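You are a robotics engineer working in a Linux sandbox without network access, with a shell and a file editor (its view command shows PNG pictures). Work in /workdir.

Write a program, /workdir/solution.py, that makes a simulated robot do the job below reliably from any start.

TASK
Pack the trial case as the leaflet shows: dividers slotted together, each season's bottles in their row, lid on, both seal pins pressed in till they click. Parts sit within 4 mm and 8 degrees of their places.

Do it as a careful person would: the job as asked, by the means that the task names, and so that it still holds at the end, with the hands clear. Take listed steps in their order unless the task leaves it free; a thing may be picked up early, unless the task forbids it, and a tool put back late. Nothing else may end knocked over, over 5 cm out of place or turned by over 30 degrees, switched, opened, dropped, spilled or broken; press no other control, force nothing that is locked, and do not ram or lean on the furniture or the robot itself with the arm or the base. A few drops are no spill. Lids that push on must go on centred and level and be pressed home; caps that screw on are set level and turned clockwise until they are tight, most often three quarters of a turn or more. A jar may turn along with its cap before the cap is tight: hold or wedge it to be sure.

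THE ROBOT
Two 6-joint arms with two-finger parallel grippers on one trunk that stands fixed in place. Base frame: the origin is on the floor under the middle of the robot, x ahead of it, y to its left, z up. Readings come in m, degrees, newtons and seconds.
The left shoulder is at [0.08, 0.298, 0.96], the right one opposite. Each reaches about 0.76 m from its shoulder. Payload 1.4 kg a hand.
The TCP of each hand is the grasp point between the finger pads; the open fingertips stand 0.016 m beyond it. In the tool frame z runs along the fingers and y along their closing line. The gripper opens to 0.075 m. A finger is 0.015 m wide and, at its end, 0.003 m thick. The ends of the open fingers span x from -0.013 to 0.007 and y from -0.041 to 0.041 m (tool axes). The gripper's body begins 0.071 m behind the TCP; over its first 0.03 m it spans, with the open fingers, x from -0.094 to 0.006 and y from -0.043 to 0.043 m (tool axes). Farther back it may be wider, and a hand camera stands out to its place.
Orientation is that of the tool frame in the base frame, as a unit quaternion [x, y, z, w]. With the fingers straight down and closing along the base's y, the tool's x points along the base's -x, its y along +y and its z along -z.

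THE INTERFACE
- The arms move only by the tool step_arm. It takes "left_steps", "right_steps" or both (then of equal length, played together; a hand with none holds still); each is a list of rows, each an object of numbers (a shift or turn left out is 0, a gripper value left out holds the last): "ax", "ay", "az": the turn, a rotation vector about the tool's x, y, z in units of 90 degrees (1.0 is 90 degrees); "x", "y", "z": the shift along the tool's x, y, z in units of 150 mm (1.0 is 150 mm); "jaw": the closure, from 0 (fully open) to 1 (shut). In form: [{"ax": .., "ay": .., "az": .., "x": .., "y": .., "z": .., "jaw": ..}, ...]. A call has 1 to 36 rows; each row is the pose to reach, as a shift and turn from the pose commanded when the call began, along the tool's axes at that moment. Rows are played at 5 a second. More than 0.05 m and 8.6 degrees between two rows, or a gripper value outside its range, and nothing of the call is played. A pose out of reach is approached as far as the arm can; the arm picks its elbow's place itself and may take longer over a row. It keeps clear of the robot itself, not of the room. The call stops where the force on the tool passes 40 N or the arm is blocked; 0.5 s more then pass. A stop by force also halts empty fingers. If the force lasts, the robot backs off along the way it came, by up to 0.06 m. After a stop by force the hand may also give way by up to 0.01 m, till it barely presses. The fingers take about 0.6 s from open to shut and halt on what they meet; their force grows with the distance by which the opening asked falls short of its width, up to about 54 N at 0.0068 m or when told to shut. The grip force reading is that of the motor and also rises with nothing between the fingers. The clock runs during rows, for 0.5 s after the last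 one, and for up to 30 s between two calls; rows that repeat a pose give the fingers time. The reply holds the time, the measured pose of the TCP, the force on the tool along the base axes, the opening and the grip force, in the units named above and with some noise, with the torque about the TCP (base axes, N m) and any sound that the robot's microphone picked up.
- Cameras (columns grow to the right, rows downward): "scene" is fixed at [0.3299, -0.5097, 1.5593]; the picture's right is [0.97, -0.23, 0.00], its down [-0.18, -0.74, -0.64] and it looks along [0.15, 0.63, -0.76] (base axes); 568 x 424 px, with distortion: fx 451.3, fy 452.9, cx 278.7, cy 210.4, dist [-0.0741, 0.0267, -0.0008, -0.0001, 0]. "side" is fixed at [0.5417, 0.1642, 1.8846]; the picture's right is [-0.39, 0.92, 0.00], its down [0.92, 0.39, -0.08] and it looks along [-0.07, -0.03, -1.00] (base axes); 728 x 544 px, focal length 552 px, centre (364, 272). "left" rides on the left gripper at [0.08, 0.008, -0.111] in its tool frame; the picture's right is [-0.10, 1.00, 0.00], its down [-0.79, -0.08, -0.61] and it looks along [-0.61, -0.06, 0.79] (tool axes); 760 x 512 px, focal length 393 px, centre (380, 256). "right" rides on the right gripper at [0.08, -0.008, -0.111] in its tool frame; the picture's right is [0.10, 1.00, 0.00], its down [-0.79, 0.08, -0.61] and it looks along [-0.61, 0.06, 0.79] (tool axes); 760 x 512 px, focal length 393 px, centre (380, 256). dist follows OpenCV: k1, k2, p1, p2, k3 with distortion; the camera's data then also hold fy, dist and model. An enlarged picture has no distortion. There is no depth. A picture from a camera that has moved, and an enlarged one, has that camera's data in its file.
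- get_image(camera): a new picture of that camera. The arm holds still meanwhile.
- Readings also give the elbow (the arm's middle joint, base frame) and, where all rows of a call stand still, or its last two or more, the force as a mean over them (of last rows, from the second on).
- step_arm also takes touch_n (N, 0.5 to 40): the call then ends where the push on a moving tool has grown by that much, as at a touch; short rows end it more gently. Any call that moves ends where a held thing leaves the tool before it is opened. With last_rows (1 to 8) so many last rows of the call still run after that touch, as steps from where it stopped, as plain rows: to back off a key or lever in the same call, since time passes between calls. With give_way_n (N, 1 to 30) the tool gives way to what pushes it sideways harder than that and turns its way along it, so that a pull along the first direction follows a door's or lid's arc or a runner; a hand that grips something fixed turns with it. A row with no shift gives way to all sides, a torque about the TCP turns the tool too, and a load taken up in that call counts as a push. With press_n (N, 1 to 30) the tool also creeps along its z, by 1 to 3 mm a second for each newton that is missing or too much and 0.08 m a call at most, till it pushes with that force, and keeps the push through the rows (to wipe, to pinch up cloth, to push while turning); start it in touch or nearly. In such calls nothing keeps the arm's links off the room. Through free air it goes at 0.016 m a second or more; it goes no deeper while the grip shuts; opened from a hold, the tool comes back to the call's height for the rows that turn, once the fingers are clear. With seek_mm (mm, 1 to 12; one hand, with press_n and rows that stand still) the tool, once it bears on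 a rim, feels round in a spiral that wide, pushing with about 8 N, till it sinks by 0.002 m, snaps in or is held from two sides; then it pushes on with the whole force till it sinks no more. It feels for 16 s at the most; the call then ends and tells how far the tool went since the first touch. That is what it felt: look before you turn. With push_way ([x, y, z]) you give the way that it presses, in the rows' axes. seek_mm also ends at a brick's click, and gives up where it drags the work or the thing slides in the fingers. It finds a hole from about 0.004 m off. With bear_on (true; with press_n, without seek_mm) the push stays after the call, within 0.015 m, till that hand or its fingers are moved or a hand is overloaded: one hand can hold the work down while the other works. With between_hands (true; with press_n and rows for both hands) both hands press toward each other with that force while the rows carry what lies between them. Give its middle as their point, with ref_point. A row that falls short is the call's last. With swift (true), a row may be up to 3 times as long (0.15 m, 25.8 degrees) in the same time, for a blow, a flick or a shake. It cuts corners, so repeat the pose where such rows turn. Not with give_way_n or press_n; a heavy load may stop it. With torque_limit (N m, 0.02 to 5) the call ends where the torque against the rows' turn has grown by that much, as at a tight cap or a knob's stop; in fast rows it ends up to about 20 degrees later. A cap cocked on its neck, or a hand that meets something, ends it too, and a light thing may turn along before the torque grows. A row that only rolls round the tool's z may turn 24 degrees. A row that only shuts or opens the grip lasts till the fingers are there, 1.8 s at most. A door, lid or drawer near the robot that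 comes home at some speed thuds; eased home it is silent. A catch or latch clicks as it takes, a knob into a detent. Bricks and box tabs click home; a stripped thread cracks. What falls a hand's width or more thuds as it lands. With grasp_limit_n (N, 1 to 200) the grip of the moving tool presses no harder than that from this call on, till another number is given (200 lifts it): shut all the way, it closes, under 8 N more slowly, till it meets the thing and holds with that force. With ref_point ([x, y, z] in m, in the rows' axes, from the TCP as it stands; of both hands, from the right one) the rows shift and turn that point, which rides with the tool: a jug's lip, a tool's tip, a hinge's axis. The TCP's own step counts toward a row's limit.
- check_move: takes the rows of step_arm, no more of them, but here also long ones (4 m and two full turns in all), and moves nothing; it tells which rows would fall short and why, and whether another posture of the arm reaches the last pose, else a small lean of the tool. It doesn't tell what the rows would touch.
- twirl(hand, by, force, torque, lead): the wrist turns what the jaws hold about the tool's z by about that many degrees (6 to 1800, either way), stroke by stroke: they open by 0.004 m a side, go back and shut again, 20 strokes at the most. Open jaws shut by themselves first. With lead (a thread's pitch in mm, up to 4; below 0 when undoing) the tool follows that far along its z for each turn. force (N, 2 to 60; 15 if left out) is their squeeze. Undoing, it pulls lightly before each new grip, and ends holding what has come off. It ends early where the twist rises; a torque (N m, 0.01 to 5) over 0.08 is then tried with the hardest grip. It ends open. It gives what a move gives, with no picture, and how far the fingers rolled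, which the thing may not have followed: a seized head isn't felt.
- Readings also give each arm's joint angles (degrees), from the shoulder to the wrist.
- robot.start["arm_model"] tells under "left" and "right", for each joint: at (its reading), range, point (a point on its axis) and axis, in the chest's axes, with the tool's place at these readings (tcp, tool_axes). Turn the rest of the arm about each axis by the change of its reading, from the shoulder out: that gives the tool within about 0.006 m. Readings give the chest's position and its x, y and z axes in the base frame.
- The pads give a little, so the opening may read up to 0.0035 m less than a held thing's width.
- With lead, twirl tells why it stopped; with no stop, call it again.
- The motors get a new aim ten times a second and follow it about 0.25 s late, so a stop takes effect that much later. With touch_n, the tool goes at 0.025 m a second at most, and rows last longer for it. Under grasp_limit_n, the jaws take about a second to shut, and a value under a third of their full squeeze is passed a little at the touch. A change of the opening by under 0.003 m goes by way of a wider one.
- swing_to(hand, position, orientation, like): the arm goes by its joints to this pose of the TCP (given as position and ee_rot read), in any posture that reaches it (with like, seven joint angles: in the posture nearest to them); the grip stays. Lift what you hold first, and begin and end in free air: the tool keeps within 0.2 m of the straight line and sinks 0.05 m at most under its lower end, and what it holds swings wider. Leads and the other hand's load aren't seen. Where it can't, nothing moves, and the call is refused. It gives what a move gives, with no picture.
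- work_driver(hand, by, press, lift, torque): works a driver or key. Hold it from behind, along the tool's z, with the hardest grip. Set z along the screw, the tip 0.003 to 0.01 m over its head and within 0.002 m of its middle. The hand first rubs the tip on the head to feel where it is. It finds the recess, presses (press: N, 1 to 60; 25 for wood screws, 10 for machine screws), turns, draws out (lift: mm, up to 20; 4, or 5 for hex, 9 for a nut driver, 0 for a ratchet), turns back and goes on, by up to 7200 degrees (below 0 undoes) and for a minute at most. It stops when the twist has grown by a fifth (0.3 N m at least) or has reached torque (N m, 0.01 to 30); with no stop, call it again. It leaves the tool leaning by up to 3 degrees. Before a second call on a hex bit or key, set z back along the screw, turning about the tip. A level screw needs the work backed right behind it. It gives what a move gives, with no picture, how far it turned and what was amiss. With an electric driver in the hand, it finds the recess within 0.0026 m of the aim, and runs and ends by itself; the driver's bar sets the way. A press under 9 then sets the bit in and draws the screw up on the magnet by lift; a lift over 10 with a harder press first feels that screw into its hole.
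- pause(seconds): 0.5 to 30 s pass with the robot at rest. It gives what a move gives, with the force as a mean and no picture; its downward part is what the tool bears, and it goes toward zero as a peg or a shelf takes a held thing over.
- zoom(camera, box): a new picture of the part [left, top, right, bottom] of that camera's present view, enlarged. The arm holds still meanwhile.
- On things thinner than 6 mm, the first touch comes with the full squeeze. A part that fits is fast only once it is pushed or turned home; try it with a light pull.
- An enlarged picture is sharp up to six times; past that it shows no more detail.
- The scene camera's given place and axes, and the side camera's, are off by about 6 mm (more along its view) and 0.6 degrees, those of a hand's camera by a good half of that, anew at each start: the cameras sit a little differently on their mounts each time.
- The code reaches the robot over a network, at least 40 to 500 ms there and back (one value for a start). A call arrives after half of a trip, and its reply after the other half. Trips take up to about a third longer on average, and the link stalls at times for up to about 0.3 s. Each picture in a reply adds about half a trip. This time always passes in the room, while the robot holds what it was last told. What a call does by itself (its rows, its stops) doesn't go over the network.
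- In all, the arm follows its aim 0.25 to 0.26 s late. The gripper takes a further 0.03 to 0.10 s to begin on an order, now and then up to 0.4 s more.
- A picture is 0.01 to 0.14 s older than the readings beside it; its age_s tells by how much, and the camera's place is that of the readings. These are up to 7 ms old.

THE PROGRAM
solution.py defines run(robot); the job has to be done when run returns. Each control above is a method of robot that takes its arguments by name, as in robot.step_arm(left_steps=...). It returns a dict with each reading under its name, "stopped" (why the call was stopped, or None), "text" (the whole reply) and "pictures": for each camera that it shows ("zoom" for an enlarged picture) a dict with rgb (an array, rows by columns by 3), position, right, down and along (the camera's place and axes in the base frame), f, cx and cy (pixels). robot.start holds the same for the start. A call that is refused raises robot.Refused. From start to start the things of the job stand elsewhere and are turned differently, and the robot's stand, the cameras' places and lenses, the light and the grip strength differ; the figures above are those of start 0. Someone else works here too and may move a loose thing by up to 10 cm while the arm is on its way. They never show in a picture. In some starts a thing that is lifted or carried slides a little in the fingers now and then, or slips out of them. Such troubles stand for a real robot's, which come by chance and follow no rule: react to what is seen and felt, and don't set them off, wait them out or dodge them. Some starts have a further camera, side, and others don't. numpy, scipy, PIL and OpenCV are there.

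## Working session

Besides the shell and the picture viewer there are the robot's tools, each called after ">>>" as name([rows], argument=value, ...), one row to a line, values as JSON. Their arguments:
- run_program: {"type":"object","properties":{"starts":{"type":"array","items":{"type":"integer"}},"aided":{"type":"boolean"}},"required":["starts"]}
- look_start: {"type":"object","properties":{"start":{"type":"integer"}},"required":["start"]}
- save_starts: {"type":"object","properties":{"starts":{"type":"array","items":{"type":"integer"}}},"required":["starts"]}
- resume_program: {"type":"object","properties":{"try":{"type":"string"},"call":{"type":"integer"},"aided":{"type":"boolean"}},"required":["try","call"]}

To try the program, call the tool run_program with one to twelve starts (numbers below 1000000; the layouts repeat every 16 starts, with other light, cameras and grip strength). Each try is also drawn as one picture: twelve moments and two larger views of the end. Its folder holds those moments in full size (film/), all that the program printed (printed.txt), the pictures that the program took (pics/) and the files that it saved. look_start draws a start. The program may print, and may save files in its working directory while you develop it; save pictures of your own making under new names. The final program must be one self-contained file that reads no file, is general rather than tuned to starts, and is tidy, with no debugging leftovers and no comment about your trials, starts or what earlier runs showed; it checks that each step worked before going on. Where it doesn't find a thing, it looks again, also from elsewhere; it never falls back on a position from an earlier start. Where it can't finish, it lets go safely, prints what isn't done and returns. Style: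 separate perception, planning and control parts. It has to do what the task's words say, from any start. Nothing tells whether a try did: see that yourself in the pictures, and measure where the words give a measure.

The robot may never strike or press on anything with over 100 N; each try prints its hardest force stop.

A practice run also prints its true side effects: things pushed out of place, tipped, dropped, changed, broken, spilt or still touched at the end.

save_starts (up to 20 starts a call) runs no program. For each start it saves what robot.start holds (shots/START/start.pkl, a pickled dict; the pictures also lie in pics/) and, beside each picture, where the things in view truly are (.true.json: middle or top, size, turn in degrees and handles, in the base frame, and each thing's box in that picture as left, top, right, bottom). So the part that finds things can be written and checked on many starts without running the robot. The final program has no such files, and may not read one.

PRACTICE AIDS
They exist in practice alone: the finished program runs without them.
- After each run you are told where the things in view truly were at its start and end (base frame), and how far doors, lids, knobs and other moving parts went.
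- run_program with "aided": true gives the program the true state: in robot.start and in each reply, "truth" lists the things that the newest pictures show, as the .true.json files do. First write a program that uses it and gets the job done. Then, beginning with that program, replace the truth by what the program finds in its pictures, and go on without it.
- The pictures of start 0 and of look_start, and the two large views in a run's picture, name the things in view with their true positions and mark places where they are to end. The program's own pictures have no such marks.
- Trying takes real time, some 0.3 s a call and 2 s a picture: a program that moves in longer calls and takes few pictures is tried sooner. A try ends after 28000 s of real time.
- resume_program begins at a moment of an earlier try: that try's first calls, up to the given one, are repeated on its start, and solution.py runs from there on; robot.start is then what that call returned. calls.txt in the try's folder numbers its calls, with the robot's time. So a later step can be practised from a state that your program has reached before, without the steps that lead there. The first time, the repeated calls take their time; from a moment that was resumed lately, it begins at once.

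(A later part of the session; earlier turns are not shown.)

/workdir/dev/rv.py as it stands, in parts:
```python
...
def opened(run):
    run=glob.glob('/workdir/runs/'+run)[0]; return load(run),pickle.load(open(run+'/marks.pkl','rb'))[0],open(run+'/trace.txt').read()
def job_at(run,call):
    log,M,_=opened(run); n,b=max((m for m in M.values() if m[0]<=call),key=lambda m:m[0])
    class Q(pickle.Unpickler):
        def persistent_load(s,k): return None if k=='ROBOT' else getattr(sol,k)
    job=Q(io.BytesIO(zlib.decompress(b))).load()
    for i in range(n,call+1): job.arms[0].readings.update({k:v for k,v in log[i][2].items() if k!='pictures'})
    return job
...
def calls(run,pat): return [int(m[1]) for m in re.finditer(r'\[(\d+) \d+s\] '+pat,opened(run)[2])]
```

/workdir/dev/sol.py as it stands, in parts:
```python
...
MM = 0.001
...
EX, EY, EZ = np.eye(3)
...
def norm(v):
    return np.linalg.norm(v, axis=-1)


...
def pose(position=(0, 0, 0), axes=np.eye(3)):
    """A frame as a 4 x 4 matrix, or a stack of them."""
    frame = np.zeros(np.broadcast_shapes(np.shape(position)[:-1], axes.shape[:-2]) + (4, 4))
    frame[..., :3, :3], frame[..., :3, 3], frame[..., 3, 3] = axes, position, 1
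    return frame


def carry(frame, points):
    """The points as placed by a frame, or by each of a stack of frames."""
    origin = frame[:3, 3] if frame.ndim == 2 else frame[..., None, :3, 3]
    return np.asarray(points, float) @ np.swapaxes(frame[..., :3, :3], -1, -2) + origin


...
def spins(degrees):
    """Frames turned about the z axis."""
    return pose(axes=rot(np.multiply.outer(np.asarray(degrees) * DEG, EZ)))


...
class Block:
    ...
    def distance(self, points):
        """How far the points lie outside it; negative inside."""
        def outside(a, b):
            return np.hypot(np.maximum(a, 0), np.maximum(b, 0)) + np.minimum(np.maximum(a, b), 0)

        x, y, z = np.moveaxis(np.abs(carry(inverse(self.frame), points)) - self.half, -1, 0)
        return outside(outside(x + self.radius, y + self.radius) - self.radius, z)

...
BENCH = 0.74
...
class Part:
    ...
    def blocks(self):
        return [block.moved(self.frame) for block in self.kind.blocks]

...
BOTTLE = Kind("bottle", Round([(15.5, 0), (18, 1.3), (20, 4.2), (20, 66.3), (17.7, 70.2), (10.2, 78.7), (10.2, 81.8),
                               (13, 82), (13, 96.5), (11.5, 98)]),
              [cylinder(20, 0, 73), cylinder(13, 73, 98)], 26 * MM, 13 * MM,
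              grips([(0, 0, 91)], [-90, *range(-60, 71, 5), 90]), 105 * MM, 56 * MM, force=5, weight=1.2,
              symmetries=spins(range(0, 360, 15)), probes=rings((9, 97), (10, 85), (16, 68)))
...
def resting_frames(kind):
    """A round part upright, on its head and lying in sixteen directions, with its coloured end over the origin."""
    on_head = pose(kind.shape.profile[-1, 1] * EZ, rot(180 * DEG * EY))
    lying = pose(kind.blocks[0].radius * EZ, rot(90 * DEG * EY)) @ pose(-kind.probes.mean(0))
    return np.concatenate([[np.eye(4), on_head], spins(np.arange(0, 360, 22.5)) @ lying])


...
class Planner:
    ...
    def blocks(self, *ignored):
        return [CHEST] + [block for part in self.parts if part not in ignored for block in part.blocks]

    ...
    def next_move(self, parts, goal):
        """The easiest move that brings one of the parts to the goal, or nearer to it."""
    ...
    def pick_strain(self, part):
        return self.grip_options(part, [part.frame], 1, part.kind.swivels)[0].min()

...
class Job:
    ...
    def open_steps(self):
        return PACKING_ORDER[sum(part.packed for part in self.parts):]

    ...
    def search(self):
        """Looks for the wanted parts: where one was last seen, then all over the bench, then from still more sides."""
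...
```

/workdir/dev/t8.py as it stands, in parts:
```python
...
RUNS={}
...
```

>>> run_program(starts=[108,101,99,102,105,97,124,103])

```text
start 108: the program ran to its end; ended at 1086 s after 572 calls; force stops 0; side effects: none; picture: runs/033_start108/film.png
truly, at the start (base frame, m): long divider middle [0.443, 0.44, 0.774], turned -90.0 degrees; long divider middle [0.479, 0.44, 0.774], turned -90.0 degrees; short divider middle [0.335, 0.44, 0.774], turned -90.0 degrees; short divider middle [0.371, 0.44, 0.774], turned -90.0 degrees; short divider middle [0.407, 0.44, 0.774], turned -90.0 degrees; spring feed bottle middle [0.619, 0.132, 0.789], turned -31.0 degrees; spring feed bottle middle [0.582, -0.038, 0.789], turned 146.0 degrees; spring feed bottle middle [0.353, -0.026, 0.789], turned 47.0 degrees; summer feed bottle middle [0.462, -0.033, 0.789], turned -16.0 degrees; summer feed bottle middle [0.325, -0.117, 0.789], turned -100.0 degrees; summer feed bottle middle [0.366, -0.209, 0.789], turned -78.0 degrees; autumn feed bottle middle [0.277, -0.293, 0.789], turned -27.0 degrees; autumn feed bottle middle [0.515, -0.283, 0.789], turned 123.0 degrees; autumn feed bottle middle [0.283, 0.039, 0.789], turned 79.0 degrees; winter feed bottle middle [0.397, -0.116, 0.789], turned -16.0 degrees; winter feed bottle middle [0.428, -0.341, 0.789], turned -97.0 degrees
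truly, at the end (base frame, m): long divider middle [0.504, 0.15, 0.772], turned 90.0 degrees; long divider middle [0.458, 0.15, 0.772], turned 90.0 degrees; short divider middle [0.481, 0.104, 0.772], turned 180.0 degrees; short divider middle [0.481, 0.15, 0.772], turned 180.0 degrees; short divider middle [0.481, 0.196, 0.772], turned 180.0 degrees; spring feed bottle middle [0.482, 0.219, 0.793], turned -47.0 degrees; spring feed bottle middle [0.436, 0.218, 0.793], turned 146.0 degrees; spring feed bottle middle [0.527, 0.219, 0.793], turned 92.0 degrees; summer feed bottle middle [0.481, 0.173, 0.793], turned 73.0 degrees; summer feed bottle middle [0.527, 0.172, 0.793], turned -115.0 degrees; summer feed bottle middle [0.436, 0.175, 0.793], turned -94.0 degrees; autumn feed bottle middle [0.436, 0.129, 0.793], turned -57.0 degrees; autumn feed bottle middle [0.482, 0.128, 0.793], turned 167.0 degrees; autumn feed bottle middle [0.527, 0.127, 0.793], turned 78.0 degrees; winter feed bottle middle [0.528, 0.08, 0.793], turned -31.0 degrees; winter feed bottle middle [0.482, 0.081, 0.793], turned -38.0 degrees
The case is packed and sealed.
mishaps 0

start 101: the program ran to its end; ended at 1164 s after 639 calls; force stops 0; side effects: none; picture: runs/033_start101/film.png
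truly, at the start (base frame, m): long divider middle [0.493, 0.44, 0.774], turned -90.0 degrees; long divider middle [0.529, 0.44, 0.774], turned -90.0 degrees; short divider middle [0.385, 0.44, 0.774], turned -90.0 degrees; short divider middle [0.421, 0.44, 0.774], turned -90.0 degrees; short divider middle [0.457, 0.44, 0.774], turned -90.0 degrees; spring feed bottle middle [0.639, -0.039, 0.789], turned 86.0 degrees; spring feed bottle middle [0.395, -0.044, 0.789], turned 79.0 degrees; spring feed bottle middle [0.396, 0.029, 0.789], turned -174.0 degrees; summer feed bottle middle [0.521, -0.023, 0.789], turned 87.0 degrees; summer feed bottle middle [0.384, 0.307, 0.789], turned -132.0 degrees; summer feed bottle middle [0.55, -0.099, 0.789], turned -25.0 degrees; autumn feed bottle middle [0.403, -0.285, 0.789], turned -25.0 degrees; autumn feed bottle middle [0.445, -0.124, 0.789], turned -53.0 degrees; autumn feed bottle middle [0.558, -0.192, 0.789], turned -122.0 degrees; winter feed bottle middle [0.701, 0.112, 0.789], turned 56.0 degrees; winter feed bottle middle [0.454, -0.363, 0.789], turned 6.0 degrees
truly, at the end (base frame, m): long divider middle [0.554, 0.15, 0.772], turned 90.0 degrees; long divider middle [0.508, 0.15, 0.772], turned 90.0 degrees; short divider middle [0.531, 0.104, 0.772], turned 180.0 degrees; short divider middle [0.531, 0.15, 0.772], turned 180.0 degrees; short divider middle [0.531, 0.197, 0.772], turned 180.0 degrees; spring feed bottle middle [0.487, 0.221, 0.793], turned 115.0 degrees; spring feed bottle middle [0.533, 0.219, 0.793], turned 123.0 degrees; spring feed bottle middle [0.578, 0.218, 0.793], turned -159.0 degrees; summer feed bottle middle [0.532, 0.173, 0.793], turned 163.0 degrees; summer feed bottle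 middle [0.578, 0.172, 0.793], turned -132.0 degrees; summer feed bottle middle [0.487, 0.175, 0.793], turned -10.0 degrees; autumn feed bottle middle [0.487, 0.128, 0.793], turned 19.0 degrees; autumn feed bottle middle [0.578, 0.126, 0.793], turned -8.0 degrees; autumn feed bottle middle [0.533, 0.127, 0.793], turned -77.0 degrees; winter feed bottle middle [0.578, 0.08, 0.793], turned 70.0 degrees; winter feed bottle middle [0.533, 0.083, 0.793], turned 66.0 degrees
The case is packed and sealed.
mishaps 0

start 99: the program ran to its end; ended at 1126 s after 591 calls; force stops 0; side effects: none; picture: runs/033_start99/film.png
truly, at the start (base frame, m): long divider middle [0.443, 0.44, 0.774], turned -90.0 degrees; long divider middle [0.479, 0.44, 0.774], turned -90.0 degrees; short divider middle [0.335, 0.44, 0.774], turned -90.0 degrees; short divider middle [0.371, 0.44, 0.774], turned -90.0 degrees; short divider middle [0.407, 0.44, 0.774], turned -90.0 degrees; spring feed bottle middle [0.6, -0.199, 0.789], turned 170.0 degrees; spring feed bottle middle [0.393, -0.183, 0.789], turned -64.0 degrees; spring feed bottle middle [0.49, -0.177, 0.789], turned 179.0 degrees; summer feed bottle middle [0.281, -0.255, 0.789], turned -155.0 degrees; summer feed bottle middle [0.356, -0.27, 0.789], turned 87.0 degrees; summer feed bottle middle [0.378, -0.053, 0.789], turned -120.0 degrees; autumn feed bottle middle [0.291, 0.109, 0.789], turned 160.0 degrees; autumn feed bottle middle [0.468, -0.065, 0.789], turned -53.0 degrees; autumn feed bottle middle [0.618, 0.158, 0.789], turned -170.0 degrees; winter feed bottle middle [0.301, 0.026, 0.789], turned 89.0 degrees; winter feed bottle middle [0.603, -0.003, 0.789], turned -150.0 degrees
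truly, at the end (base frame, m): long divider middle [0.504, 0.15, 0.772], turned 90.0 degrees; long divider middle [0.458, 0.15, 0.772], turned 90.0 degrees; short divider middle [0.481, 0.104, 0.772], turned 180.0 degrees; short divider middle [0.481, 0.15, 0.772], turned 180.0 degrees; short divider middle [0.481, 0.196, 0.772], turned -180.0 degrees; spring feed bottle middle [0.436, 0.221, 0.793], turned -144.0 degrees; spring feed bottle middle [0.527, 0.218, 0.793], turned -17.0 degrees; spring feed bottle middle [0.483, 0.219, 0.793], turned -164.0 degrees; summer feed bottle middle [0.483, 0.174, 0.793], turned -34.0 degrees; summer feed bottle middle [0.436, 0.174, 0.793], turned 103.0 degrees; summer feed bottle middle [0.528, 0.172, 0.793], turned -134.0 degrees; autumn feed bottle middle [0.528, 0.126, 0.793], turned 146.0 degrees; autumn feed bottle middle [0.483, 0.126, 0.793], turned -67.0 degrees; autumn feed bottle middle [0.435, 0.127, 0.793], turned -109.0 degrees; winter feed bottle middle [0.527, 0.081, 0.793], turned 75.0 degrees; winter feed bottle middle [0.436, 0.083, 0.793], turned -134.0 degrees
The case is packed and sealed.
mishaps 0

start 102: the program ran to its end; ended at 1185 s after 673 calls; force stops 0; side effects: none; picture: runs/033_start102/film.png
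truly, at the start (base frame, m): long divider middle [0.493, 0.39, 0.774], turned -90.0 degrees; long divider middle [0.529, 0.39, 0.774], turned -90.0 degrees; short divider middle [0.385, 0.39, 0.774], turned -90.0 degrees; short divider middle [0.421, 0.39, 0.774], turned -90.0 degrees; short divider middle [0.457, 0.39, 0.774], turned -90.0 degrees; spring feed bottle middle [0.678, -0.373, 0.789], turned -10.0 degrees; spring feed bottle middle [0.437, -0.169, 0.789], turned -113.0 degrees; spring feed bottle middle [0.409, 0.27, 0.789], turned 164.0 degrees; summer feed bottle middle [0.488, -0.255, 0.789], turned 6.0 degrees; summer feed bottle middle [0.667, -0.162, 0.789], turned -23.0 degrees; summer feed bottle middle [0.416, -0.247, 0.789], turned 43.0 degrees; autumn feed bottle middle [0.593, -0.082, 0.789], turned -78.0 degrees; autumn feed bottle middle [0.426, -0.316, 0.789], turned -95.0 degrees; autumn feed bottle middle [0.366, -0.025, 0.789], turned -83.0 degrees; winter feed bottle middle [0.55, -0.177, 0.789], turned 51.0 degrees; winter feed bottle middle [0.358, -0.134, 0.789], turned -70.0 degrees
truly, at the end (base frame, m): long divider middle [0.554, 0.1, 0.772], turned 90.0 degrees; long divider middle [0.508, 0.1, 0.772], turned 90.0 degrees; short divider middle [0.531, 0.054, 0.772], turned -180.0 degrees; short divider middle [0.531, 0.1, 0.772], turned -180.0 degrees; short divider middle [0.531, 0.146, 0.772], turned -180.0 degrees; spring feed bottle middle [0.485, 0.17, 0.793], turned 35.0 degrees; spring feed bottle middle [0.532, 0.168, 0.793], turned -69.0 degrees; spring feed bottle middle [0.578, 0.168, 0.793], turned 148.0 degrees; summer feed bottle middle [0.578, 0.125, 0.793], turned 51.0 degrees; summer feed bottle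 middle [0.486, 0.125, 0.793], turned 6.0 degrees; summer feed bottle middle [0.531, 0.125, 0.793], turned 73.0 degrees; autumn feed bottle middle [0.486, 0.077, 0.793], turned -63.0 degrees; autumn feed bottle middle [0.532, 0.079, 0.793], turned -50.0 degrees; autumn feed bottle middle [0.578, 0.076, 0.793], turned -39.0 degrees; winter feed bottle middle [0.577, 0.032, 0.793], turned 80.0 degrees; winter feed bottle middle [0.486, 0.032, 0.793], turned -56.0 degrees
The case is packed and sealed.
mishaps 0

start 105: the program ran to its end; ended at 1328 s after 649 calls; force stops 0; side effects: none; picture: runs/033_start105/film.png
truly, at the start (base frame, m): long divider middle [0.493, 0.44, 0.774], turned -90.0 degrees; long divider middle [0.529, 0.44, 0.774], turned -90.0 degrees; short divider middle [0.385, 0.44, 0.774], turned -90.0 degrees; short divider middle [0.421, 0.44, 0.774], turned -90.0 degrees; short divider middle [0.457, 0.44, 0.774], turned -90.0 degrees; spring feed bottle middle [0.674, 0.156, 0.789], turned 92.0 degrees; spring feed bottle middle [0.41, -0.047, 0.789], turned -94.0 degrees; spring feed bottle middle [0.385, 0.032, 0.789], turned -97.0 degrees; summer feed bottle middle [0.617, -0.332, 0.789], turned 168.0 degrees; summer feed bottle middle [0.575, -0.099, 0.789], turned -162.0 degrees; summer feed bottle middle [0.371, -0.119, 0.789], turned 177.0 degrees; autumn feed bottle middle [0.491, -0.037, 0.789], turned -131.0 degrees; autumn feed bottle middle [0.554, -0.168, 0.789], turned -96.0 degrees; autumn feed bottle middle [0.701, -0.16, 0.789], turned 84.0 degrees; winter feed bottle middle [0.493, -0.268, 0.789], turned 29.0 degrees; winter feed bottle middle [0.376, -0.345, 0.789], turned -124.0 degrees
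truly, at the end (base frame, m): long divider middle [0.554, 0.15, 0.772], turned 90.0 degrees; long divider middle [0.508, 0.15, 0.772], turned 90.0 degrees; short divider middle [0.531, 0.104, 0.772], turned -180.0 degrees; short divider middle [0.531, 0.15, 0.772], turned 180.0 degrees; short divider middle [0.531, 0.196, 0.772], turned -180.0 degrees; spring feed bottle middle [0.532, 0.219, 0.793], turned 92.0 degrees; spring feed bottle middle [0.487, 0.218, 0.793], turned -64.0 degrees; spring feed bottle middle [0.578, 0.218, 0.793], turned -66.0 degrees; summer feed bottle middle [0.531, 0.175, 0.793], turned -147.0 degrees; summer feed bottle middle [0.485, 0.175, 0.793], turned -117.0 degrees; summer feed bottle middle [0.578, 0.171, 0.793], turned -122.0 degrees; autumn feed bottle middle [0.577, 0.126, 0.793], turned -86.0 degrees; autumn feed bottle middle [0.532, 0.128, 0.793], turned -65.0 degrees; autumn feed bottle middle [0.487, 0.128, 0.793], turned 115.0 degrees; winter feed bottle middle [0.532, 0.083, 0.793], turned 74.0 degrees; winter feed bottle middle [0.485, 0.083, 0.793], turned -79.0 degrees
The case is packed and sealed.
mishaps 0

start 97: the program ran to its end; ended at 1128 s after 618 calls; force stops 0; side effects: none; picture: runs/033_start97/film.png
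truly, at the start (base frame, m): long divider middle [0.393, 0.54, 0.774], turned -90.0 degrees; long divider middle [0.429, 0.54, 0.774], turned -90.0 degrees; short divider middle [0.285, 0.54, 0.774], turned -90.0 degrees; short divider middle [0.321, 0.54, 0.774], turned -90.0 degrees; short divider middle [0.357, 0.54, 0.774], turned -90.0 degrees; spring feed bottle middle [0.575, -0.063, 0.789], turned 94.0 degrees; spring feed bottle middle [0.373, -0.059, 0.789], turned -84.0 degrees; spring feed bottle middle [0.442, -0.272, 0.789], turned 157.0 degrees; summer feed bottle middle [0.549, -0.127, 0.789], turned -77.0 degrees; summer feed bottle middle [0.551, 0.05, 0.789], turned 57.0 degrees; summer feed bottle middle [0.27, -0.232, 0.789], turned 90.0 degrees; autumn feed bottle middle [0.237, -0.001, 0.789], turned 98.0 degrees; autumn feed bottle middle [0.464, -0.12, 0.789], turned 80.0 degrees; autumn feed bottle middle [0.264, 0.132, 0.789], turned -160.0 degrees; winter feed bottle middle [0.498, -0.053, 0.789], turned 166.0 degrees; winter feed bottle middle [0.403, 0.057, 0.789], turned 149.0 degrees
truly, at the end (base frame, m): long divider middle [0.454, 0.25, 0.772], turned 90.0 degrees; long divider middle [0.408, 0.25, 0.772], turned 90.0 degrees; short divider middle [0.431, 0.204, 0.772], turned 180.0 degrees; short divider middle [0.431, 0.25, 0.772], turned -180.0 degrees; short divider middle [0.431, 0.296, 0.772], turned 180.0 degrees; spring feed bottle middle [0.433, 0.319, 0.793], turned 122.0 degrees; spring feed bottle middle [0.479, 0.318, 0.793], turned -40.0 degrees; spring feed bottle middle [0.387, 0.318, 0.793], turned -174.0 degrees; summer feed bottle middle [0.385, 0.275, 0.793], turned -34.0 degrees; summer feed bottle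 middle [0.478, 0.273, 0.793], turned 145.0 degrees; summer feed bottle middle [0.433, 0.272, 0.793], turned -152.0 degrees; autumn feed bottle middle [0.431, 0.226, 0.793], turned 82.0 degrees; autumn feed bottle middle [0.387, 0.228, 0.793], turned 168.0 degrees; autumn feed bottle middle [0.478, 0.225, 0.793], turned -177.0 degrees; winter feed bottle middle [0.387, 0.182, 0.793], turned 180.0 degrees; winter feed bottle middle [0.432, 0.181, 0.793], turned 133.0 degrees
The case is packed and sealed.
mishaps 0

start 124: the program ran to its end; ended at 993 s after 585 calls; force stops 0; side effects: none; picture: runs/033_start124/film.png
truly, at the start (base frame, m): long divider middle [0.443, 0.44, 0.774], turned -90.0 degrees; long divider middle [0.479, 0.44, 0.774], turned -90.0 degrees; short divider middle [0.335, 0.44, 0.774], turned -90.0 degrees; short divider middle [0.371, 0.44, 0.774], turned -90.0 degrees; short divider middle [0.407, 0.44, 0.774], turned -90.0 degrees; spring feed bottle middle [0.619, 0.131, 0.789], turned -31.0 degrees; spring feed bottle middle [0.582, -0.038, 0.789], turned 146.0 degrees; spring feed bottle middle [0.353, -0.026, 0.789], turned 47.0 degrees; summer feed bottle middle [0.462, -0.033, 0.789], turned -16.0 degrees; summer feed bottle middle [0.325, -0.118, 0.789], turned -100.0 degrees; summer feed bottle middle [0.366, -0.21, 0.789], turned -78.0 degrees; autumn feed bottle middle [0.277, -0.293, 0.789], turned -27.0 degrees; autumn feed bottle middle [0.515, -0.283, 0.789], turned 123.0 degrees; autumn feed bottle middle [0.283, 0.039, 0.789], turned 79.0 degrees; winter feed bottle middle [0.397, -0.116, 0.789], turned -16.0 degrees; winter feed bottle middle [0.428, -0.341, 0.789], turned -97.0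 degrees
truly, at the end (base frame, m): long divider middle [0.504, 0.15, 0.772], turned 90.0 degrees; long divider middle [0.458, 0.15, 0.772], turned 90.0 degrees; short divider middle [0.481, 0.104, 0.772], turned 180.0 degrees; short divider middle [0.481, 0.15, 0.772], turned -180.0 degrees; short divider middle [0.481, 0.196, 0.772], turned -180.0 degrees; spring feed bottle middle [0.483, 0.218, 0.793], turned -47.0 degrees; spring feed bottle middle [0.437, 0.218, 0.793], turned 142.0 degrees; spring feed bottle middle [0.527, 0.218, 0.793], turned 92.0 degrees; summer feed bottle middle [0.48, 0.174, 0.793], turned 74.0 degrees; summer feed bottle middle [0.528, 0.172, 0.793], turned -116.0 degrees; summer feed bottle middle [0.435, 0.175, 0.793], turned -94.0 degrees; autumn feed bottle middle [0.437, 0.129, 0.793], turned -57.0 degrees; autumn feed bottle middle [0.482, 0.129, 0.793], turned 168.0 degrees; autumn feed bottle middle [0.528, 0.125, 0.793], turned 63.0 degrees; winter feed bottle middle [0.527, 0.08, 0.793], turned -31.0 degrees; winter feed bottle middle [0.481, 0.083, 0.793], turned -38.0 degrees
The case is packed and sealed.
mishaps 0

start 103: the program ran to its end; ended at 1150 s after 592 calls; force stops 0; side effects: none; picture: runs/033_start103/film.png
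truly, at the start (base frame, m): long divider middle [0.393, 0.54, 0.774], turned -90.0 degrees; long divider middle [0.429, 0.54, 0.774], turned -90.0 degrees; short divider middle [0.285, 0.54, 0.774], turned -90.0 degrees; short divider middle [0.321, 0.54, 0.774], turned -90.0 degrees; short divider middle [0.357, 0.54, 0.774], turned -90.0 degrees; spring feed bottle middle [0.267, 0.14, 0.789], turned -21.0 degrees; spring feed bottle middle [0.572, 0.058, 0.789], turned 44.0 degrees; spring feed bottle middle [0.56, -0.027, 0.789], turned -130.0 degrees; summer feed bottle middle [0.326, -0.156, 0.789], turned 72.0 degrees; summer feed bottle middle [0.3, 0.028, 0.789], turned -1.0 degrees; summer feed bottle middle [0.389, 0.033, 0.789], turned 93.0 degrees; autumn feed bottle middle [0.267, -0.066, 0.789], turned 127.0 degrees; autumn feed bottle middle [0.4, -0.16, 0.789], turned 101.0 degrees; autumn feed bottle middle [0.557, -0.15, 0.789], turned 161.0 degrees; winter feed bottle middle [0.568, 0.204, 0.789], turned 76.0 degrees; winter feed bottle middle [0.488, 0.064, 0.789], turned -106.0 degrees
truly, at the end (base frame, m): long divider middle [0.454, 0.25, 0.772], turned 90.0 degrees; long divider middle [0.408, 0.25, 0.772], turned 90.0 degrees; short divider middle [0.431, 0.204, 0.772], turned 180.0 degrees; short divider middle [0.431, 0.25, 0.772], turned 180.0 degrees; short divider middle [0.431, 0.296, 0.772], turned 180.0 degrees; spring feed bottle middle [0.477, 0.319, 0.793], turned 39.0 degrees; spring feed bottle middle [0.433, 0.319, 0.793], turned 73.0 degrees; spring feed bottle middle [0.387, 0.318, 0.793], turned -100.0 degrees; summer feed bottle middle [0.387, 0.275, 0.793], turned 177.0 degrees; summer feed bottle middle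 [0.478, 0.272, 0.793], turned -16.0 degrees; summer feed bottle middle [0.432, 0.273, 0.793], turned 167.0 degrees; autumn feed bottle middle [0.478, 0.226, 0.793], turned 127.0 degrees; autumn feed bottle middle [0.433, 0.227, 0.793], turned -154.0 degrees; autumn feed bottle middle [0.387, 0.228, 0.793], turned -169.0 degrees; winter feed bottle middle [0.43, 0.181, 0.793], turned 135.0 degrees; winter feed bottle middle [0.478, 0.181, 0.793], turned -151.0 degrees
The case is packed and sealed.
mishaps 1
```

```bash
cd /workdir; rm -rf bak/src_033; cp -r src bak/src_033; grep -hE "PICK bottle.* (19\.[0-9]|20\.[0-9 ]|21\.[0-9])\] h" runs/*/trace.txt | head; echo; for d in runs/0{1[3-9],2*,3*}_*; do grep -H MISHAP $d/trace.txt 2>/dev/null; done | sed -E 's/runs\///; s/\/trace.txt:\[[0-9]+ [0-9]+s\] MISHAP//' | uniq -c | cut -c1-110
```

```text
[450 964s] PICK bottle blue right 5.63 [  97.8 -216.4   20. ] h-63 t0 -> [-240.1 -174.3   20. ] h135 t0 ASIDE
[475 1043s] PICK bottle blue right 2.87 [-241.5 -175.1   20.4] h-45 t-39 -> [-46.  -69.    4.2] h45 t50 

      1 013_start0 the long divider doesn't go in
      1 013_start1 the long divider doesn't go in
      1 013_start1 the bottle left the fingers
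      4 013_start1 there is no pin within reach
      2 013_start4 the bottle left the fingers
      1 013_start4 the left arm stopped in row 2 (right hand): the held thing left the tool; the commanded pos
      2 013_start4 the pin doesn't show where it should be
      2 013_start4 there is no pin within reach
      1 013_start6 the pin doesn't show where it should be
      1 013_start6 the long divider doesn't go in
      5 013_start6 there is no pin within reach
      1 014_start10 the lid left the fingers
      1 014_start14 the moves lead nowhere
      1 014_start15 the moves lead nowhere
      1 014_start5 the pin doesn't show in the fingers
     10 014_start5 the pin doesn't go in
      5 014_start9 the pin doesn't go in
      1 017_start14 the left arm stopped in row 5 (left hand): the arm was blocked (hand on something outside)
      1 018_start14 the moves lead nowhere
      1 019_start14 the left arm stopped in row 5 (left hand): the arm was blocked (hand on something outside)
      1 019_start14 the left arm stopped in row 12 (left hand): the arm was blocked (hand on something outside
      2 019_start14 the left arm stopped in row 5 (left hand): the arm was blocked (hand on something outside)
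      1 022_start44 the bottle left the fingers
      1 022_start45 the bottle left the fingers
      1 022_start45 the left arm stopped in row 2 (right hand): the held thing left the tool; the commanded po
      1 022_start7 the bottle left the fingers
      1 022_start7 the lid isn't where it was
      1 022_start7 the pin doesn't go in
      3 024_start48 the lid isn't between the fingers
      1 024_start48 the left arm stopped in row 4 (left hand): the held thing left the tool; the commanded pos
      2 024_start49 the bottle left the fingers
      3 024_start62 the bottle left the fingers
      1 027_start48 the pin isn't where it was
     10 028_start48 the bottle doesn't go in
      2 029_start66 the bottle left the fingers
      3 029_start72 the bottle left the fingers
      1 029_start74 the long divider isn't where it was
      1 029_start79 the pin isn't where it was
      1 030_start83 the pin isn't where it was
     10 030_start83 the pin is out of reach
      1 030_start91 the bottle left the fingers
      1 030_start91 the pin isn't where it was
      1 030_start92 the pin isn't between the fingers
     10 030_start92 the pin is out of reach
      1 033_start103 the lid isn't where it was
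```

```bash
cd /workdir/dev; export OMP_NUM_THREADS=1; cat > t10.py <<'E'
"""coverage of plans for toppled bottles"""
from t8 import *
def bottle_cases(n=4):
    for L,run in sorted(RUNS.items()):
        rng=np.random.default_rng(L); cs=[c for c in calls(run,r'PICK bottle.* 4\.2\] h')]
        for c in rng.choice(cs,n,replace=False):
            job=job_at(run,c); m=re.search(rf'\[{c} \d+s\] PICK bottle \S+ \S+ \S+ \[(.*?)\]',opened(run)[2]); at=carry(job.case.frame,np.array(m[1].split(),float)*MM)
            b=min((p for p in job.parts if p.kind is BOTTLE),key=lambda p:norm(p.frame[:3,3]-at))
            for _ in range(300):
                a=rng.uniform(0,360); b.frame=pose(np.r_[at[:2]+rng.normal(0,.02,2),BENCH])@spins(a)@pose(.09*EX)@resting_frames(BOTTLE)[2]
                axis=carry(b.frame,np.outer(np.linspace(0,.098,8),EZ))
                if axis[:,0].min()>job.case.frame[0,3]-.215 and min(k.distance(axis).min() for k in job.planner.blocks(b))>.022: break
            else: continue
            yield L,job,b,a,((b.middle-job.case.frame[:3,3])/MM)[:2].round().astype(int)
        opened.cache_clear()
if __name__=='__main__':
    for L,job,b,a,p in bottle_cases():
        t=time.time(); m=job.planner.next_move([b],job.case.frame@job.open_steps()[0][2])
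        print(L,*p,round(a),round(job.planner.pick_strain(b),1),round(m.cost,1),round(time.time()-t),flush=True)
E
nohup python3 t10.py > ../tmp/cov2.txt 2>&1 &
sleep 60; cat ../tmp/cov2.txt
```

```text
0 -170 -382 293 0.5 4.0 5
0 55 -524 263 1.2 4.3 4
0 -45 -450 294 0.6 4.5 5
0 -102 -205 12 3.8 7.5 15
1 14 -343 112 1.2 4.8 8
1 117 -438 271 1.1 3.9 7
1 58 -335 284 1.1 3.8 1
1 -153 -459 48 0.4 4.2 6
2 -90 -235 216 0.4 4.0 7
```

>>> run_program(starts=[128,130,132,136,138,139,141,142,143])

```text
start 128: the program ran to its end; ended at 1357 s after 612 calls; force stops 0; side effects: none; picture: runs/034_start128/film.png
truly, at the start (base frame, m): long divider middle [0.493, 0.49, 0.774], turned -90.0 degrees; long divider middle [0.529, 0.49, 0.774], turned -90.0 degrees; short divider middle [0.385, 0.49, 0.774], turned -90.0 degrees; short divider middle [0.421, 0.49, 0.774], turned -90.0 degrees; short divider middle [0.457, 0.49, 0.774], turned -90.0 degrees; spring feed bottle middle [0.698, 0.147, 0.789], turned 110.0 degrees; spring feed bottle middle [0.347, -0.034, 0.789], turned 94.0 degrees; spring feed bottle middle [0.413, 0.107, 0.789], turned -147.0 degrees; summer feed bottle middle [0.6, -0.257, 0.789], turned 162.0 degrees; summer feed bottle middle [0.51, -0.019, 0.789], turned -108.0 degrees; summer feed bottle middle [0.333, -0.167, 0.789], turned -94.0 degrees; autumn feed bottle middle [0.464, -0.163, 0.789], turned -9.0 degrees; autumn feed bottle middle [0.409, 0.002, 0.789], turned 98.0 degrees; autumn feed bottle middle [0.628, 0.011, 0.789], turned -15.0 degrees; winter feed bottle middle [0.576, -0.141, 0.789], turned -46.0 degrees; winter feed bottle middle [0.337, 0.099, 0.789], turned -119.0 degrees
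truly, at the end (base frame, m): long divider middle [0.554, 0.2, 0.772], turned 90.0 degrees; long divider middle [0.508, 0.2, 0.772], turned 90.0 degrees; short divider middle [0.531, 0.154, 0.772], turned -180.0 degrees; short divider middle [0.531, 0.2, 0.772], turned 180.0 degrees; short divider middle [0.531, 0.247, 0.772], turned -180.0 degrees; spring feed bottle middle [0.578, 0.269, 0.793], turned 125.0 degrees; spring feed bottle middle [0.487, 0.269, 0.793], turned 138.0 degrees; spring feed bottle middle [0.533, 0.268, 0.793], turned -117.0 degrees; summer feed bottle middle [0.486, 0.225, 0.793], turned -138.0 degrees; summer feed bottle middle [0.533, 0.224, 0.793], turned -33.0 degrees; summer feed bottle middle [0.578, 0.222, 0.793], turned -35.0 degrees; autumn feed bottle middle [0.533, 0.178, 0.793], turned 81.0 degrees; autumn feed bottle middle [0.578, 0.177, 0.793], turned 128.0 degrees; autumn feed bottle middle [0.487, 0.179, 0.793], turned 0.0 degrees; winter feed bottle middle [0.486, 0.133, 0.793], turned -16.0 degrees; winter feed bottle middle [0.577, 0.131, 0.793], turned -90.0 degrees
The case is packed and sealed.
mishaps 0

start 130: the program ran to its end; ended at 1218 s after 609 calls; force stops 0; side effects: none; picture: runs/034_start130/film.png
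truly, at the start (base frame, m): long divider middle [0.443, 0.44, 0.774], turned -90.0 degrees; long divider middle [0.479, 0.44, 0.774], turned -90.0 degrees; short divider middle [0.335, 0.44, 0.774], turned -90.0 degrees; short divider middle [0.371, 0.44, 0.774], turned -90.0 degrees; short divider middle [0.407, 0.44, 0.774], turned -90.0 degrees; spring feed bottle middle [0.572, -0.158, 0.789], turned 140.0 degrees; spring feed bottle middle [0.48, -0.069, 0.789], turned -33.0 degrees; spring feed bottle middle [0.503, -0.242, 0.789], turned -35.0 degrees; summer feed bottle middle [0.348, -0.21, 0.789], turned 43.0 degrees; summer feed bottle middle [0.403, -0.061, 0.789], turned -158.0 degrees; summer feed bottle middle [0.498, -0.384, 0.789], turned -126.0 degrees; autumn feed bottle middle [0.603, 0.017, 0.789], turned -63.0 degrees; autumn feed bottle middle [0.588, -0.08, 0.789], turned -100.0 degrees; autumn feed bottle middle [0.32, 0.031, 0.789], turned 177.0 degrees; winter feed bottle middle [0.439, -0.142, 0.789], turned 10.0 degrees; winter feed bottle middle [0.617, -0.236, 0.789], turned 149.0 degrees
truly, at the end (base frame, m): long divider middle [0.504, 0.15, 0.772], turned 90.0 degrees; long divider middle [0.458, 0.15, 0.772], turned 90.0 degrees; short divider middle [0.481, 0.104, 0.772], turned -180.0 degrees; short divider middle [0.481, 0.15, 0.772], turned 180.0 degrees; short divider middle [0.481, 0.196, 0.772], turned 180.0 degrees; spring feed bottle middle [0.481, 0.22, 0.793], turned 169.0 degrees; spring feed bottle middle [0.528, 0.218, 0.793], turned 26.0 degrees; spring feed bottle middle [0.436, 0.22, 0.793], turned -5.0 degrees; summer feed bottle middle [0.482, 0.172, 0.793], turned 147.0 degrees; summer feed bottle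 middle [0.528, 0.172, 0.793], turned -173.0 degrees; summer feed bottle middle [0.435, 0.174, 0.793], turned -52.0 degrees; autumn feed bottle middle [0.437, 0.129, 0.793], turned -48.0 degrees; autumn feed bottle middle [0.482, 0.129, 0.793], turned -100.0 degrees; autumn feed bottle middle [0.527, 0.126, 0.793], turned 162.0 degrees; winter feed bottle middle [0.528, 0.082, 0.793], turned 54.0 degrees; winter feed bottle middle [0.437, 0.082, 0.793], turned -167.0 degrees
The case is packed and sealed.
mishaps 0

start 132: the program ran to its end; ended at 1130 s after 600 calls; force stops 0; side effects: none; picture: runs/034_start132/film.png
truly, at the start (base frame, m): long divider middle [0.393, 0.44, 0.774], turned -90.0 degrees; long divider middle [0.429, 0.44, 0.774], turned -90.0 degrees; short divider middle [0.285, 0.44, 0.774], turned -90.0 degrees; short divider middle [0.321, 0.44, 0.774], turned -90.0 degrees; short divider middle [0.357, 0.44, 0.774], turned -90.0 degrees; spring feed bottle middle [0.501, -0.064, 0.789], turned -108.0 degrees; spring feed bottle middle [0.282, -0.165, 0.789], turned 119.0 degrees; spring feed bottle middle [0.453, -0.186, 0.789], turned -89.0 degrees; summer feed bottle middle [0.574, -0.051, 0.789], turned -27.0 degrees; summer feed bottle middle [0.269, -0.356, 0.789], turned -157.0 degrees; summer feed bottle middle [0.386, -0.136, 0.789], turned -166.0 degrees; autumn feed bottle middle [0.373, -0.216, 0.789], turned -167.0 degrees; autumn feed bottle middle [0.455, -0.28, 0.789], turned 156.0 degrees; autumn feed bottle middle [0.288, -0.06, 0.789], turned 118.0 degrees; winter feed bottle middle [0.549, 0.062, 0.789], turned 34.0 degrees; winter feed bottle middle [0.628, -0.199, 0.789], turned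 102.0 degrees
truly, at the end (base frame, m): long divider middle [0.454, 0.149, 0.772], turned 90.0 degrees; long divider middle [0.408, 0.15, 0.772], turned 90.0 degrees; short divider middle [0.43, 0.104, 0.772], turned 180.0 degrees; short divider middle [0.431, 0.15, 0.772], turned 179.0 degrees; short divider middle [0.431, 0.196, 0.772], turned 179.0 degrees; spring feed bottle middle [0.433, 0.219, 0.793], turned -93.0 degrees; spring feed bottle middle [0.478, 0.218, 0.793], turned 163.0 degrees; spring feed bottle middle [0.387, 0.218, 0.793], turned -59.0 degrees; summer feed bottle middle [0.432, 0.174, 0.793], turned -12.0 degrees; summer feed bottle middle [0.386, 0.175, 0.793], turned -38.0 degrees; summer feed bottle middle [0.476, 0.172, 0.793], turned 164.0 degrees; autumn feed bottle middle [0.386, 0.129, 0.793], turned -138.0 degrees; autumn feed bottle middle [0.431, 0.128, 0.793], turned -159.0 degrees; autumn feed bottle middle [0.475, 0.127, 0.793], turned 118.0 degrees; winter feed bottle middle [0.386, 0.08, 0.793], turned 3.0 degrees; winter feed bottle middle [0.432, 0.081, 0.793], turned 132.0 degrees
The case is packed and sealed.
mishaps 0

start 136: the program ran to its end; ended at 1218 s after 591 calls; force stops 0; side effects: none; picture: runs/034_start136/film.png
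truly, at the start (base frame, m): long divider middle [0.443, 0.49, 0.774], turned -90.0 degrees; long divider middle [0.479, 0.49, 0.774], turned -90.0 degrees; short divider middle [0.335, 0.49, 0.774], turned -90.0 degrees; short divider middle [0.371, 0.49, 0.774], turned -90.0 degrees; short divider middle [0.407, 0.49, 0.774], turned -90.0 degrees; spring feed bottle middle [0.381, 0.004, 0.789], turned 144.0 degrees; spring feed bottle middle [0.503, -0.003, 0.789], turned -106.0 degrees; spring feed bottle middle [0.637, 0.127, 0.789], turned 164.0 degrees; summer feed bottle middle [0.644, 0.021, 0.789], turned -84.0 degrees; summer feed bottle middle [0.288, 0.164, 0.789], turned 54.0 degrees; summer feed bottle middle [0.33, -0.257, 0.789], turned -73.0 degrees; autumn feed bottle middle [0.473, -0.238, 0.789], turned 78.0 degrees; autumn feed bottle middle [0.392, -0.178, 0.789], turned -82.0 degrees; autumn feed bottle middle [0.661, -0.148, 0.789], turned -12.0 degrees; winter feed bottle middle [0.338, 0.095, 0.789], turned -17.0 degrees; winter feed bottle middle [0.548, -0.11, 0.789], turned 103.0 degrees
truly, at the end (base frame, m): long divider middle [0.504, 0.2, 0.772], turned 90.0 degrees; long divider middle [0.458, 0.2, 0.772], turned 90.0 degrees; short divider middle [0.481, 0.154, 0.772], turned 180.0 degrees; short divider middle [0.481, 0.2, 0.772], turned 180.0 degrees; short divider middle [0.481, 0.245, 0.772], turned 180.0 degrees; spring feed bottle middle [0.528, 0.268, 0.793], turned -171.0 degrees; spring feed bottle middle [0.483, 0.268, 0.793], turned -61.0 degrees; spring feed bottle middle [0.437, 0.269, 0.793], turned -167.0 degrees; summer feed bottle middle [0.437, 0.222, 0.793], turned -25.0 degrees; summer feed bottle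 middle [0.528, 0.222, 0.793], turned 9.0 degrees; summer feed bottle middle [0.483, 0.222, 0.793], turned 31.0 degrees; autumn feed bottle middle [0.481, 0.178, 0.793], turned 108.0 degrees; autumn feed bottle middle [0.528, 0.176, 0.793], turned 22.0 degrees; autumn feed bottle middle [0.436, 0.178, 0.793], turned 33.0 degrees; winter feed bottle middle [0.528, 0.129, 0.793], turned -47.0 degrees; winter feed bottle middle [0.437, 0.132, 0.793], turned 118.0 degrees
The case is packed and sealed.
mishaps 0

start 138: the program ran to its end; ended at 1079 s after 614 calls; force stops 0; side effects: none; picture: runs/034_start138/film.png
truly, at the start (base frame, m): long divider middle [0.443, 0.49, 0.774], turned -90.0 degrees; long divider middle [0.479, 0.49, 0.774], turned -90.0 degrees; short divider middle [0.335, 0.49, 0.774], turned -90.0 degrees; short divider middle [0.371, 0.49, 0.774], turned -90.0 degrees; short divider middle [0.407, 0.49, 0.774], turned -90.0 degrees; spring feed bottle middle [0.444, -0.002, 0.789], turned -73.0 degrees; spring feed bottle middle [0.417, -0.219, 0.789], turned -124.0 degrees; spring feed bottle middle [0.561, 0.005, 0.789], turned 79.0 degrees; summer feed bottle middle [0.449, -0.143, 0.789], turned -43.0 degrees; summer feed bottle middle [0.29, 0.23, 0.789], turned -70.0 degrees; summer feed bottle middle [0.607, -0.072, 0.789], turned -104.0 degrees; autumn feed bottle middle [0.342, -0.228, 0.789], turned 106.0 degrees; autumn feed bottle middle [0.584, -0.253, 0.789], turned 1.0 degrees; autumn feed bottle middle [0.602, 0.18, 0.789], turned 74.0 degrees; winter feed bottle middle [0.353, -0.076, 0.789], turned -109.0 degrees; winter feed bottle middle [0.321, 0.046, 0.789], turned -135.0 degrees
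truly, at the end (base frame, m): long divider middle [0.504, 0.199, 0.772], turned 90.0 degrees; long divider middle [0.458, 0.2, 0.772], turned 90.0 degrees; short divider middle [0.481, 0.154, 0.772], turned 180.0 degrees; short divider middle [0.481, 0.2, 0.772], turned 180.0 degrees; short divider middle [0.482, 0.246, 0.772], turned 180.0 degrees; spring feed bottle middle [0.528, 0.267, 0.793], turned -43.0 degrees; spring feed bottle middle [0.437, 0.269, 0.793], turned -93.0 degrees; spring feed bottle middle [0.483, 0.268, 0.793], turned 103.0 degrees; summer feed bottle middle [0.483, 0.222, 0.793], turned 62.0 degrees; summer feed bottle middle [0.527, 0.223, 0.793], turned -83.0 degrees; summer feed bottle middle [0.435, 0.225, 0.793], turned -73.0 degrees; autumn feed bottle middle [0.482, 0.176, 0.793], turned 91.0 degrees; autumn feed bottle middle [0.437, 0.179, 0.793], turned 61.0 degrees; autumn feed bottle middle [0.528, 0.176, 0.793], turned 14.0 degrees; winter feed bottle middle [0.482, 0.13, 0.793], turned -109.0 degrees; winter feed bottle middle [0.528, 0.129, 0.793], turned -150.0 degrees
The case is packed and sealed.
mishaps 1

start 139: the program ran to its end; ended at 1509 s after 712 calls; force stops 0; side effects: none; picture: runs/034_start139/film.png
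truly, at the start (base frame, m): long divider middle [0.493, 0.44, 0.774], turned -90.0 degrees; long divider middle [0.529, 0.44, 0.774], turned -90.0 degrees; short divider middle [0.385, 0.44, 0.774], turned -90.0 degrees; short divider middle [0.421, 0.44, 0.774], turned -90.0 degrees; short divider middle [0.457, 0.44, 0.774], turned -90.0 degrees; spring feed bottle middle [0.605, -0.363, 0.789], turned 12.0 degrees; spring feed bottle middle [0.492, -0.377, 0.789], turned 64.0 degrees; spring feed bottle middle [0.503, -0.043, 0.789], turned 36.0 degrees; summer feed bottle middle [0.721, -0.194, 0.789], turned -174.0 degrees; summer feed bottle middle [0.575, -0.186, 0.789], turned -76.0 degrees; summer feed bottle middle [0.43, -0.093, 0.789], turned 156.0 degrees; autumn feed bottle middle [0.402, -0.004, 0.789], turned -34.0 degrees; autumn feed bottle middle [0.443, -0.268, 0.789], turned 69.0 degrees; autumn feed bottle middle [0.697, 0.067, 0.789], turned 170.0 degrees; winter feed bottle middle [0.379, -0.178, 0.789], turned 119.0 degrees; winter feed bottle middle [0.503, -0.155, 0.789], turned -103.0 degrees
truly, at the end (base frame, m): long divider middle [0.554, 0.15, 0.772], turned 90.0 degrees; long divider middle [0.508, 0.15, 0.772], turned 90.0 degrees; short divider middle [0.531, 0.104, 0.772], turned -180.0 degrees; short divider middle [0.531, 0.15, 0.772], turned 180.0 degrees; short divider middle [0.531, 0.196, 0.772], turned -180.0 degrees; spring feed bottle middle [0.485, 0.22, 0.793], turned 71.0 degrees; spring feed bottle middle [0.533, 0.217, 0.793], turned 154.0 degrees; spring feed bottle middle [0.578, 0.218, 0.793], turned 81.0 degrees; summer feed bottle middle [0.486, 0.174, 0.793], turned -130.0 degrees; summer feed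 bottle middle [0.532, 0.174, 0.793], turned -3.0 degrees; summer feed bottle middle [0.578, 0.171, 0.793], turned -159.0 degrees; autumn feed bottle middle [0.579, 0.126, 0.793], turned 10.0 degrees; autumn feed bottle middle [0.486, 0.128, 0.793], turned 113.0 degrees; autumn feed bottle middle [0.533, 0.126, 0.793], turned -161.0 degrees; winter feed bottle middle [0.578, 0.079, 0.793], turned 178.0 degrees; winter feed bottle middle [0.532, 0.082, 0.793], turned -75.0 degrees
The case is packed and sealed.
mishaps 2

start 141: the program ran to its end; ended at 1017 s after 593 calls; force stops 0; side effects: none; picture: runs/034_start141/film.png
truly, at the start (base frame, m): long divider middle [0.493, 0.34, 0.774], turned -90.0 degrees; long divider middle [0.529, 0.34, 0.774], turned -90.0 degrees; short divider middle [0.385, 0.34, 0.774], turned -90.0 degrees; short divider middle [0.421, 0.34, 0.774], turned -90.0 degrees; short divider middle [0.457, 0.34, 0.774], turned -90.0 degrees; spring feed bottle middle [0.617, -0.131, 0.789], turned 126.0 degrees; spring feed bottle middle [0.449, -0.26, 0.789], turned -10.0 degrees; spring feed bottle middle [0.423, -0.127, 0.789], turned -101.0 degrees; summer feed bottle middle [0.53, -0.221, 0.789], turned -77.0 degrees; summer feed bottle middle [0.372, -0.044, 0.789], turned 99.0 degrees; summer feed bottle middle [0.351, -0.16, 0.789], turned -120.0 degrees; autumn feed bottle middle [0.615, -0.401, 0.789], turned 39.0 degrees; autumn feed bottle middle [0.467, -0.431, 0.789], turned -6.0 degrees; autumn feed bottle middle [0.649, -0.26, 0.789], turned -71.0 degrees; winter feed bottle middle [0.371, -0.484, 0.789], turned 130.0 degrees; winter feed bottle middle [0.529, -0.142, 0.789], turned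 -55.0 degrees
truly, at the end (base frame, m): long divider middle [0.554, 0.05, 0.772], turned 90.0 degrees; long divider middle [0.508, 0.05, 0.772], turned 90.0 degrees; short divider middle [0.531, 0.096, 0.772], turned 180.0 degrees; short divider middle [0.531, 0.05, 0.772], turned 180.0 degrees; short divider middle [0.531, 0.005, 0.772], turned -180.0 degrees; spring feed bottle middle [0.533, 0.12, 0.793], turned 141.0 degrees; spring feed bottle middle [0.486, 0.12, 0.793], turned 21.0 degrees; spring feed bottle middle [0.578, 0.118, 0.793], turned -71.0 degrees; summer feed bottle middle [0.487, 0.075, 0.793], turned -47.0 degrees; summer feed bottle middle [0.578, 0.071, 0.793], turned 143.0 degrees; summer feed bottle middle [0.533, 0.072, 0.793], turned -120.0 degrees; autumn feed bottle middle [0.533, 0.028, 0.793], turned 85.0 degrees; autumn feed bottle middle [0.578, 0.028, 0.793], turned 55.0 degrees; autumn feed bottle middle [0.487, 0.029, 0.793], turned -25.0 degrees; winter feed bottle middle [0.533, -0.017, 0.793], turned -155.0 degrees; winter feed bottle middle [0.578, -0.017, 0.793], turned -24.0 degrees
The case is packed and sealed.
mishaps 0

start 142: the program ran to its end; ended at 1531 s after 752 calls; force stops 0; side effects: none; picture: runs/034_start142/film.png
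truly, at the start (base frame, m): long divider middle [0.493, 0.49, 0.774], turned -90.0 degrees; long divider middle [0.529, 0.49, 0.774], turned -90.0 degrees; short divider middle [0.385, 0.49, 0.774], turned -90.0 degrees; short divider middle [0.421, 0.49, 0.774], turned -90.0 degrees; short divider middle [0.457, 0.49, 0.774], turned -90.0 degrees; spring feed bottle middle [0.477, -0.357, 0.789], turned 108.0 degrees; spring feed bottle middle [0.489, -0.002, 0.789], turned -140.0 degrees; spring feed bottle middle [0.378, 0.381, 0.789], turned 65.0 degrees; summer feed bottle middle [0.499, -0.165, 0.789], turned 168.0 degrees; summer feed bottle middle [0.402, -0.23, 0.789], turned -157.0 degrees; summer feed bottle middle [0.662, -0.154, 0.789], turned 78.0 degrees; autumn feed bottle middle [0.485, -0.077, 0.789], turned 43.0 degrees; autumn feed bottle middle [0.576, -0.276, 0.789], turned -108.0 degrees; autumn feed bottle middle [0.374, 0.049, 0.789], turned 131.0 degrees; winter feed bottle middle [0.637, 0.006, 0.789], turned -53.0 degrees; winter feed bottle middle [0.371, -0.061, 0.789], turned -99.0 degrees
truly, at the end (base frame, m): long divider middle [0.554, 0.2, 0.772], turned 90.0 degrees; long divider middle [0.508, 0.2, 0.772], turned 90.0 degrees; short divider middle [0.531, 0.154, 0.772], turned 180.0 degrees; short divider middle [0.531, 0.2, 0.772], turned 180.0 degrees; short divider middle [0.531, 0.246, 0.772], turned 180.0 degrees; spring feed bottle middle [0.486, 0.268, 0.793], turned -176.0 degrees; spring feed bottle middle [0.532, 0.269, 0.793], turned -124.0 degrees; spring feed bottle middle [0.578, 0.268, 0.793], turned 50.0 degrees; summer feed bottle middle [0.531, 0.224, 0.793], turned -102.0 degrees; summer feed bottle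 middle [0.578, 0.222, 0.793], turned -67.0 degrees; summer feed bottle middle [0.485, 0.225, 0.793], turned 109.0 degrees; autumn feed bottle middle [0.533, 0.177, 0.793], turned 88.0 degrees; autumn feed bottle middle [0.485, 0.179, 0.793], turned -63.0 degrees; autumn feed bottle middle [0.578, 0.176, 0.793], turned 176.0 degrees; winter feed bottle middle [0.485, 0.133, 0.793], turned -37.0 degrees; winter feed bottle middle [0.578, 0.13, 0.793], turned -53.0 degrees
The case is packed and sealed.
mishaps 1

start 143: the program ran to its end; ended at 1340 s after 676 calls; force stops 0; side effects: none; picture: runs/034_start143/film.png
truly, at the start (base frame, m): long divider middle [0.493, 0.44, 0.774], turned -90.0 degrees; long divider middle [0.529, 0.44, 0.774], turned -90.0 degrees; short divider middle [0.385, 0.44, 0.774], turned -90.0 degrees; short divider middle [0.421, 0.44, 0.774], turned -90.0 degrees; short divider middle [0.457, 0.44, 0.774], turned -90.0 degrees; spring feed bottle middle [0.427, -0.263, 0.789], turned 126.0 degrees; spring feed bottle middle [0.528, -0.186, 0.789], turned -76.0 degrees; spring feed bottle middle [0.718, -0.13, 0.789], turned -68.0 degrees; summer feed bottle middle [0.638, -0.215, 0.789], turned -82.0 degrees; summer feed bottle middle [0.708, 0.013, 0.789], turned 49.0 degrees; summer feed bottle middle [0.357, -0.381, 0.789], turned -30.0 degrees; autumn feed bottle middle [0.373, 0.015, 0.789], turned -129.0 degrees; autumn feed bottle middle [0.453, -0.379, 0.789], turned 139.0 degrees; autumn feed bottle middle [0.698, 0.164, 0.789], turned -91.0 degrees; winter feed bottle middle [0.643, -0.34, 0.789], turned -142.0 degrees; winter feed bottle middle [0.367, -0.084, 0.789], turned 158.0 degrees
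truly, at the end (base frame, m): long divider middle [0.554, 0.149, 0.772], turned 90.0 degrees; long divider middle [0.508, 0.149, 0.772], turned 90.0 degrees; short divider middle [0.531, 0.103, 0.772], turned 180.0 degrees; short divider middle [0.531, 0.149, 0.772], turned 180.0 degrees; short divider middle [0.531, 0.195, 0.772], turned 180.0 degrees; spring feed bottle middle [0.578, 0.216, 0.793], turned 170.0 degrees; spring feed bottle middle [0.532, 0.216, 0.793], turned -49.0 degrees; spring feed bottle middle [0.486, 0.217, 0.793], turned -41.0 degrees; summer feed bottle middle [0.533, 0.173, 0.793], turned -41.0 degrees; summer feed bottle middle [0.486, 0.174, 0.793], turned 61.0 degrees; summer feed bottle middle [0.578, 0.172, 0.793], turned 57.0 degrees; autumn feed bottle middle [0.578, 0.126, 0.793], turned -87.0 degrees; autumn feed bottle middle [0.533, 0.128, 0.793], turned -159.0 degrees; autumn feed bottle middle [0.486, 0.126, 0.793], turned -49.0 degrees; winter feed bottle middle [0.487, 0.082, 0.793], turned -100.0 degrees; winter feed bottle middle [0.577, 0.079, 0.793], turned -160.0 degrees
The case is packed and sealed.
mishaps 3
```

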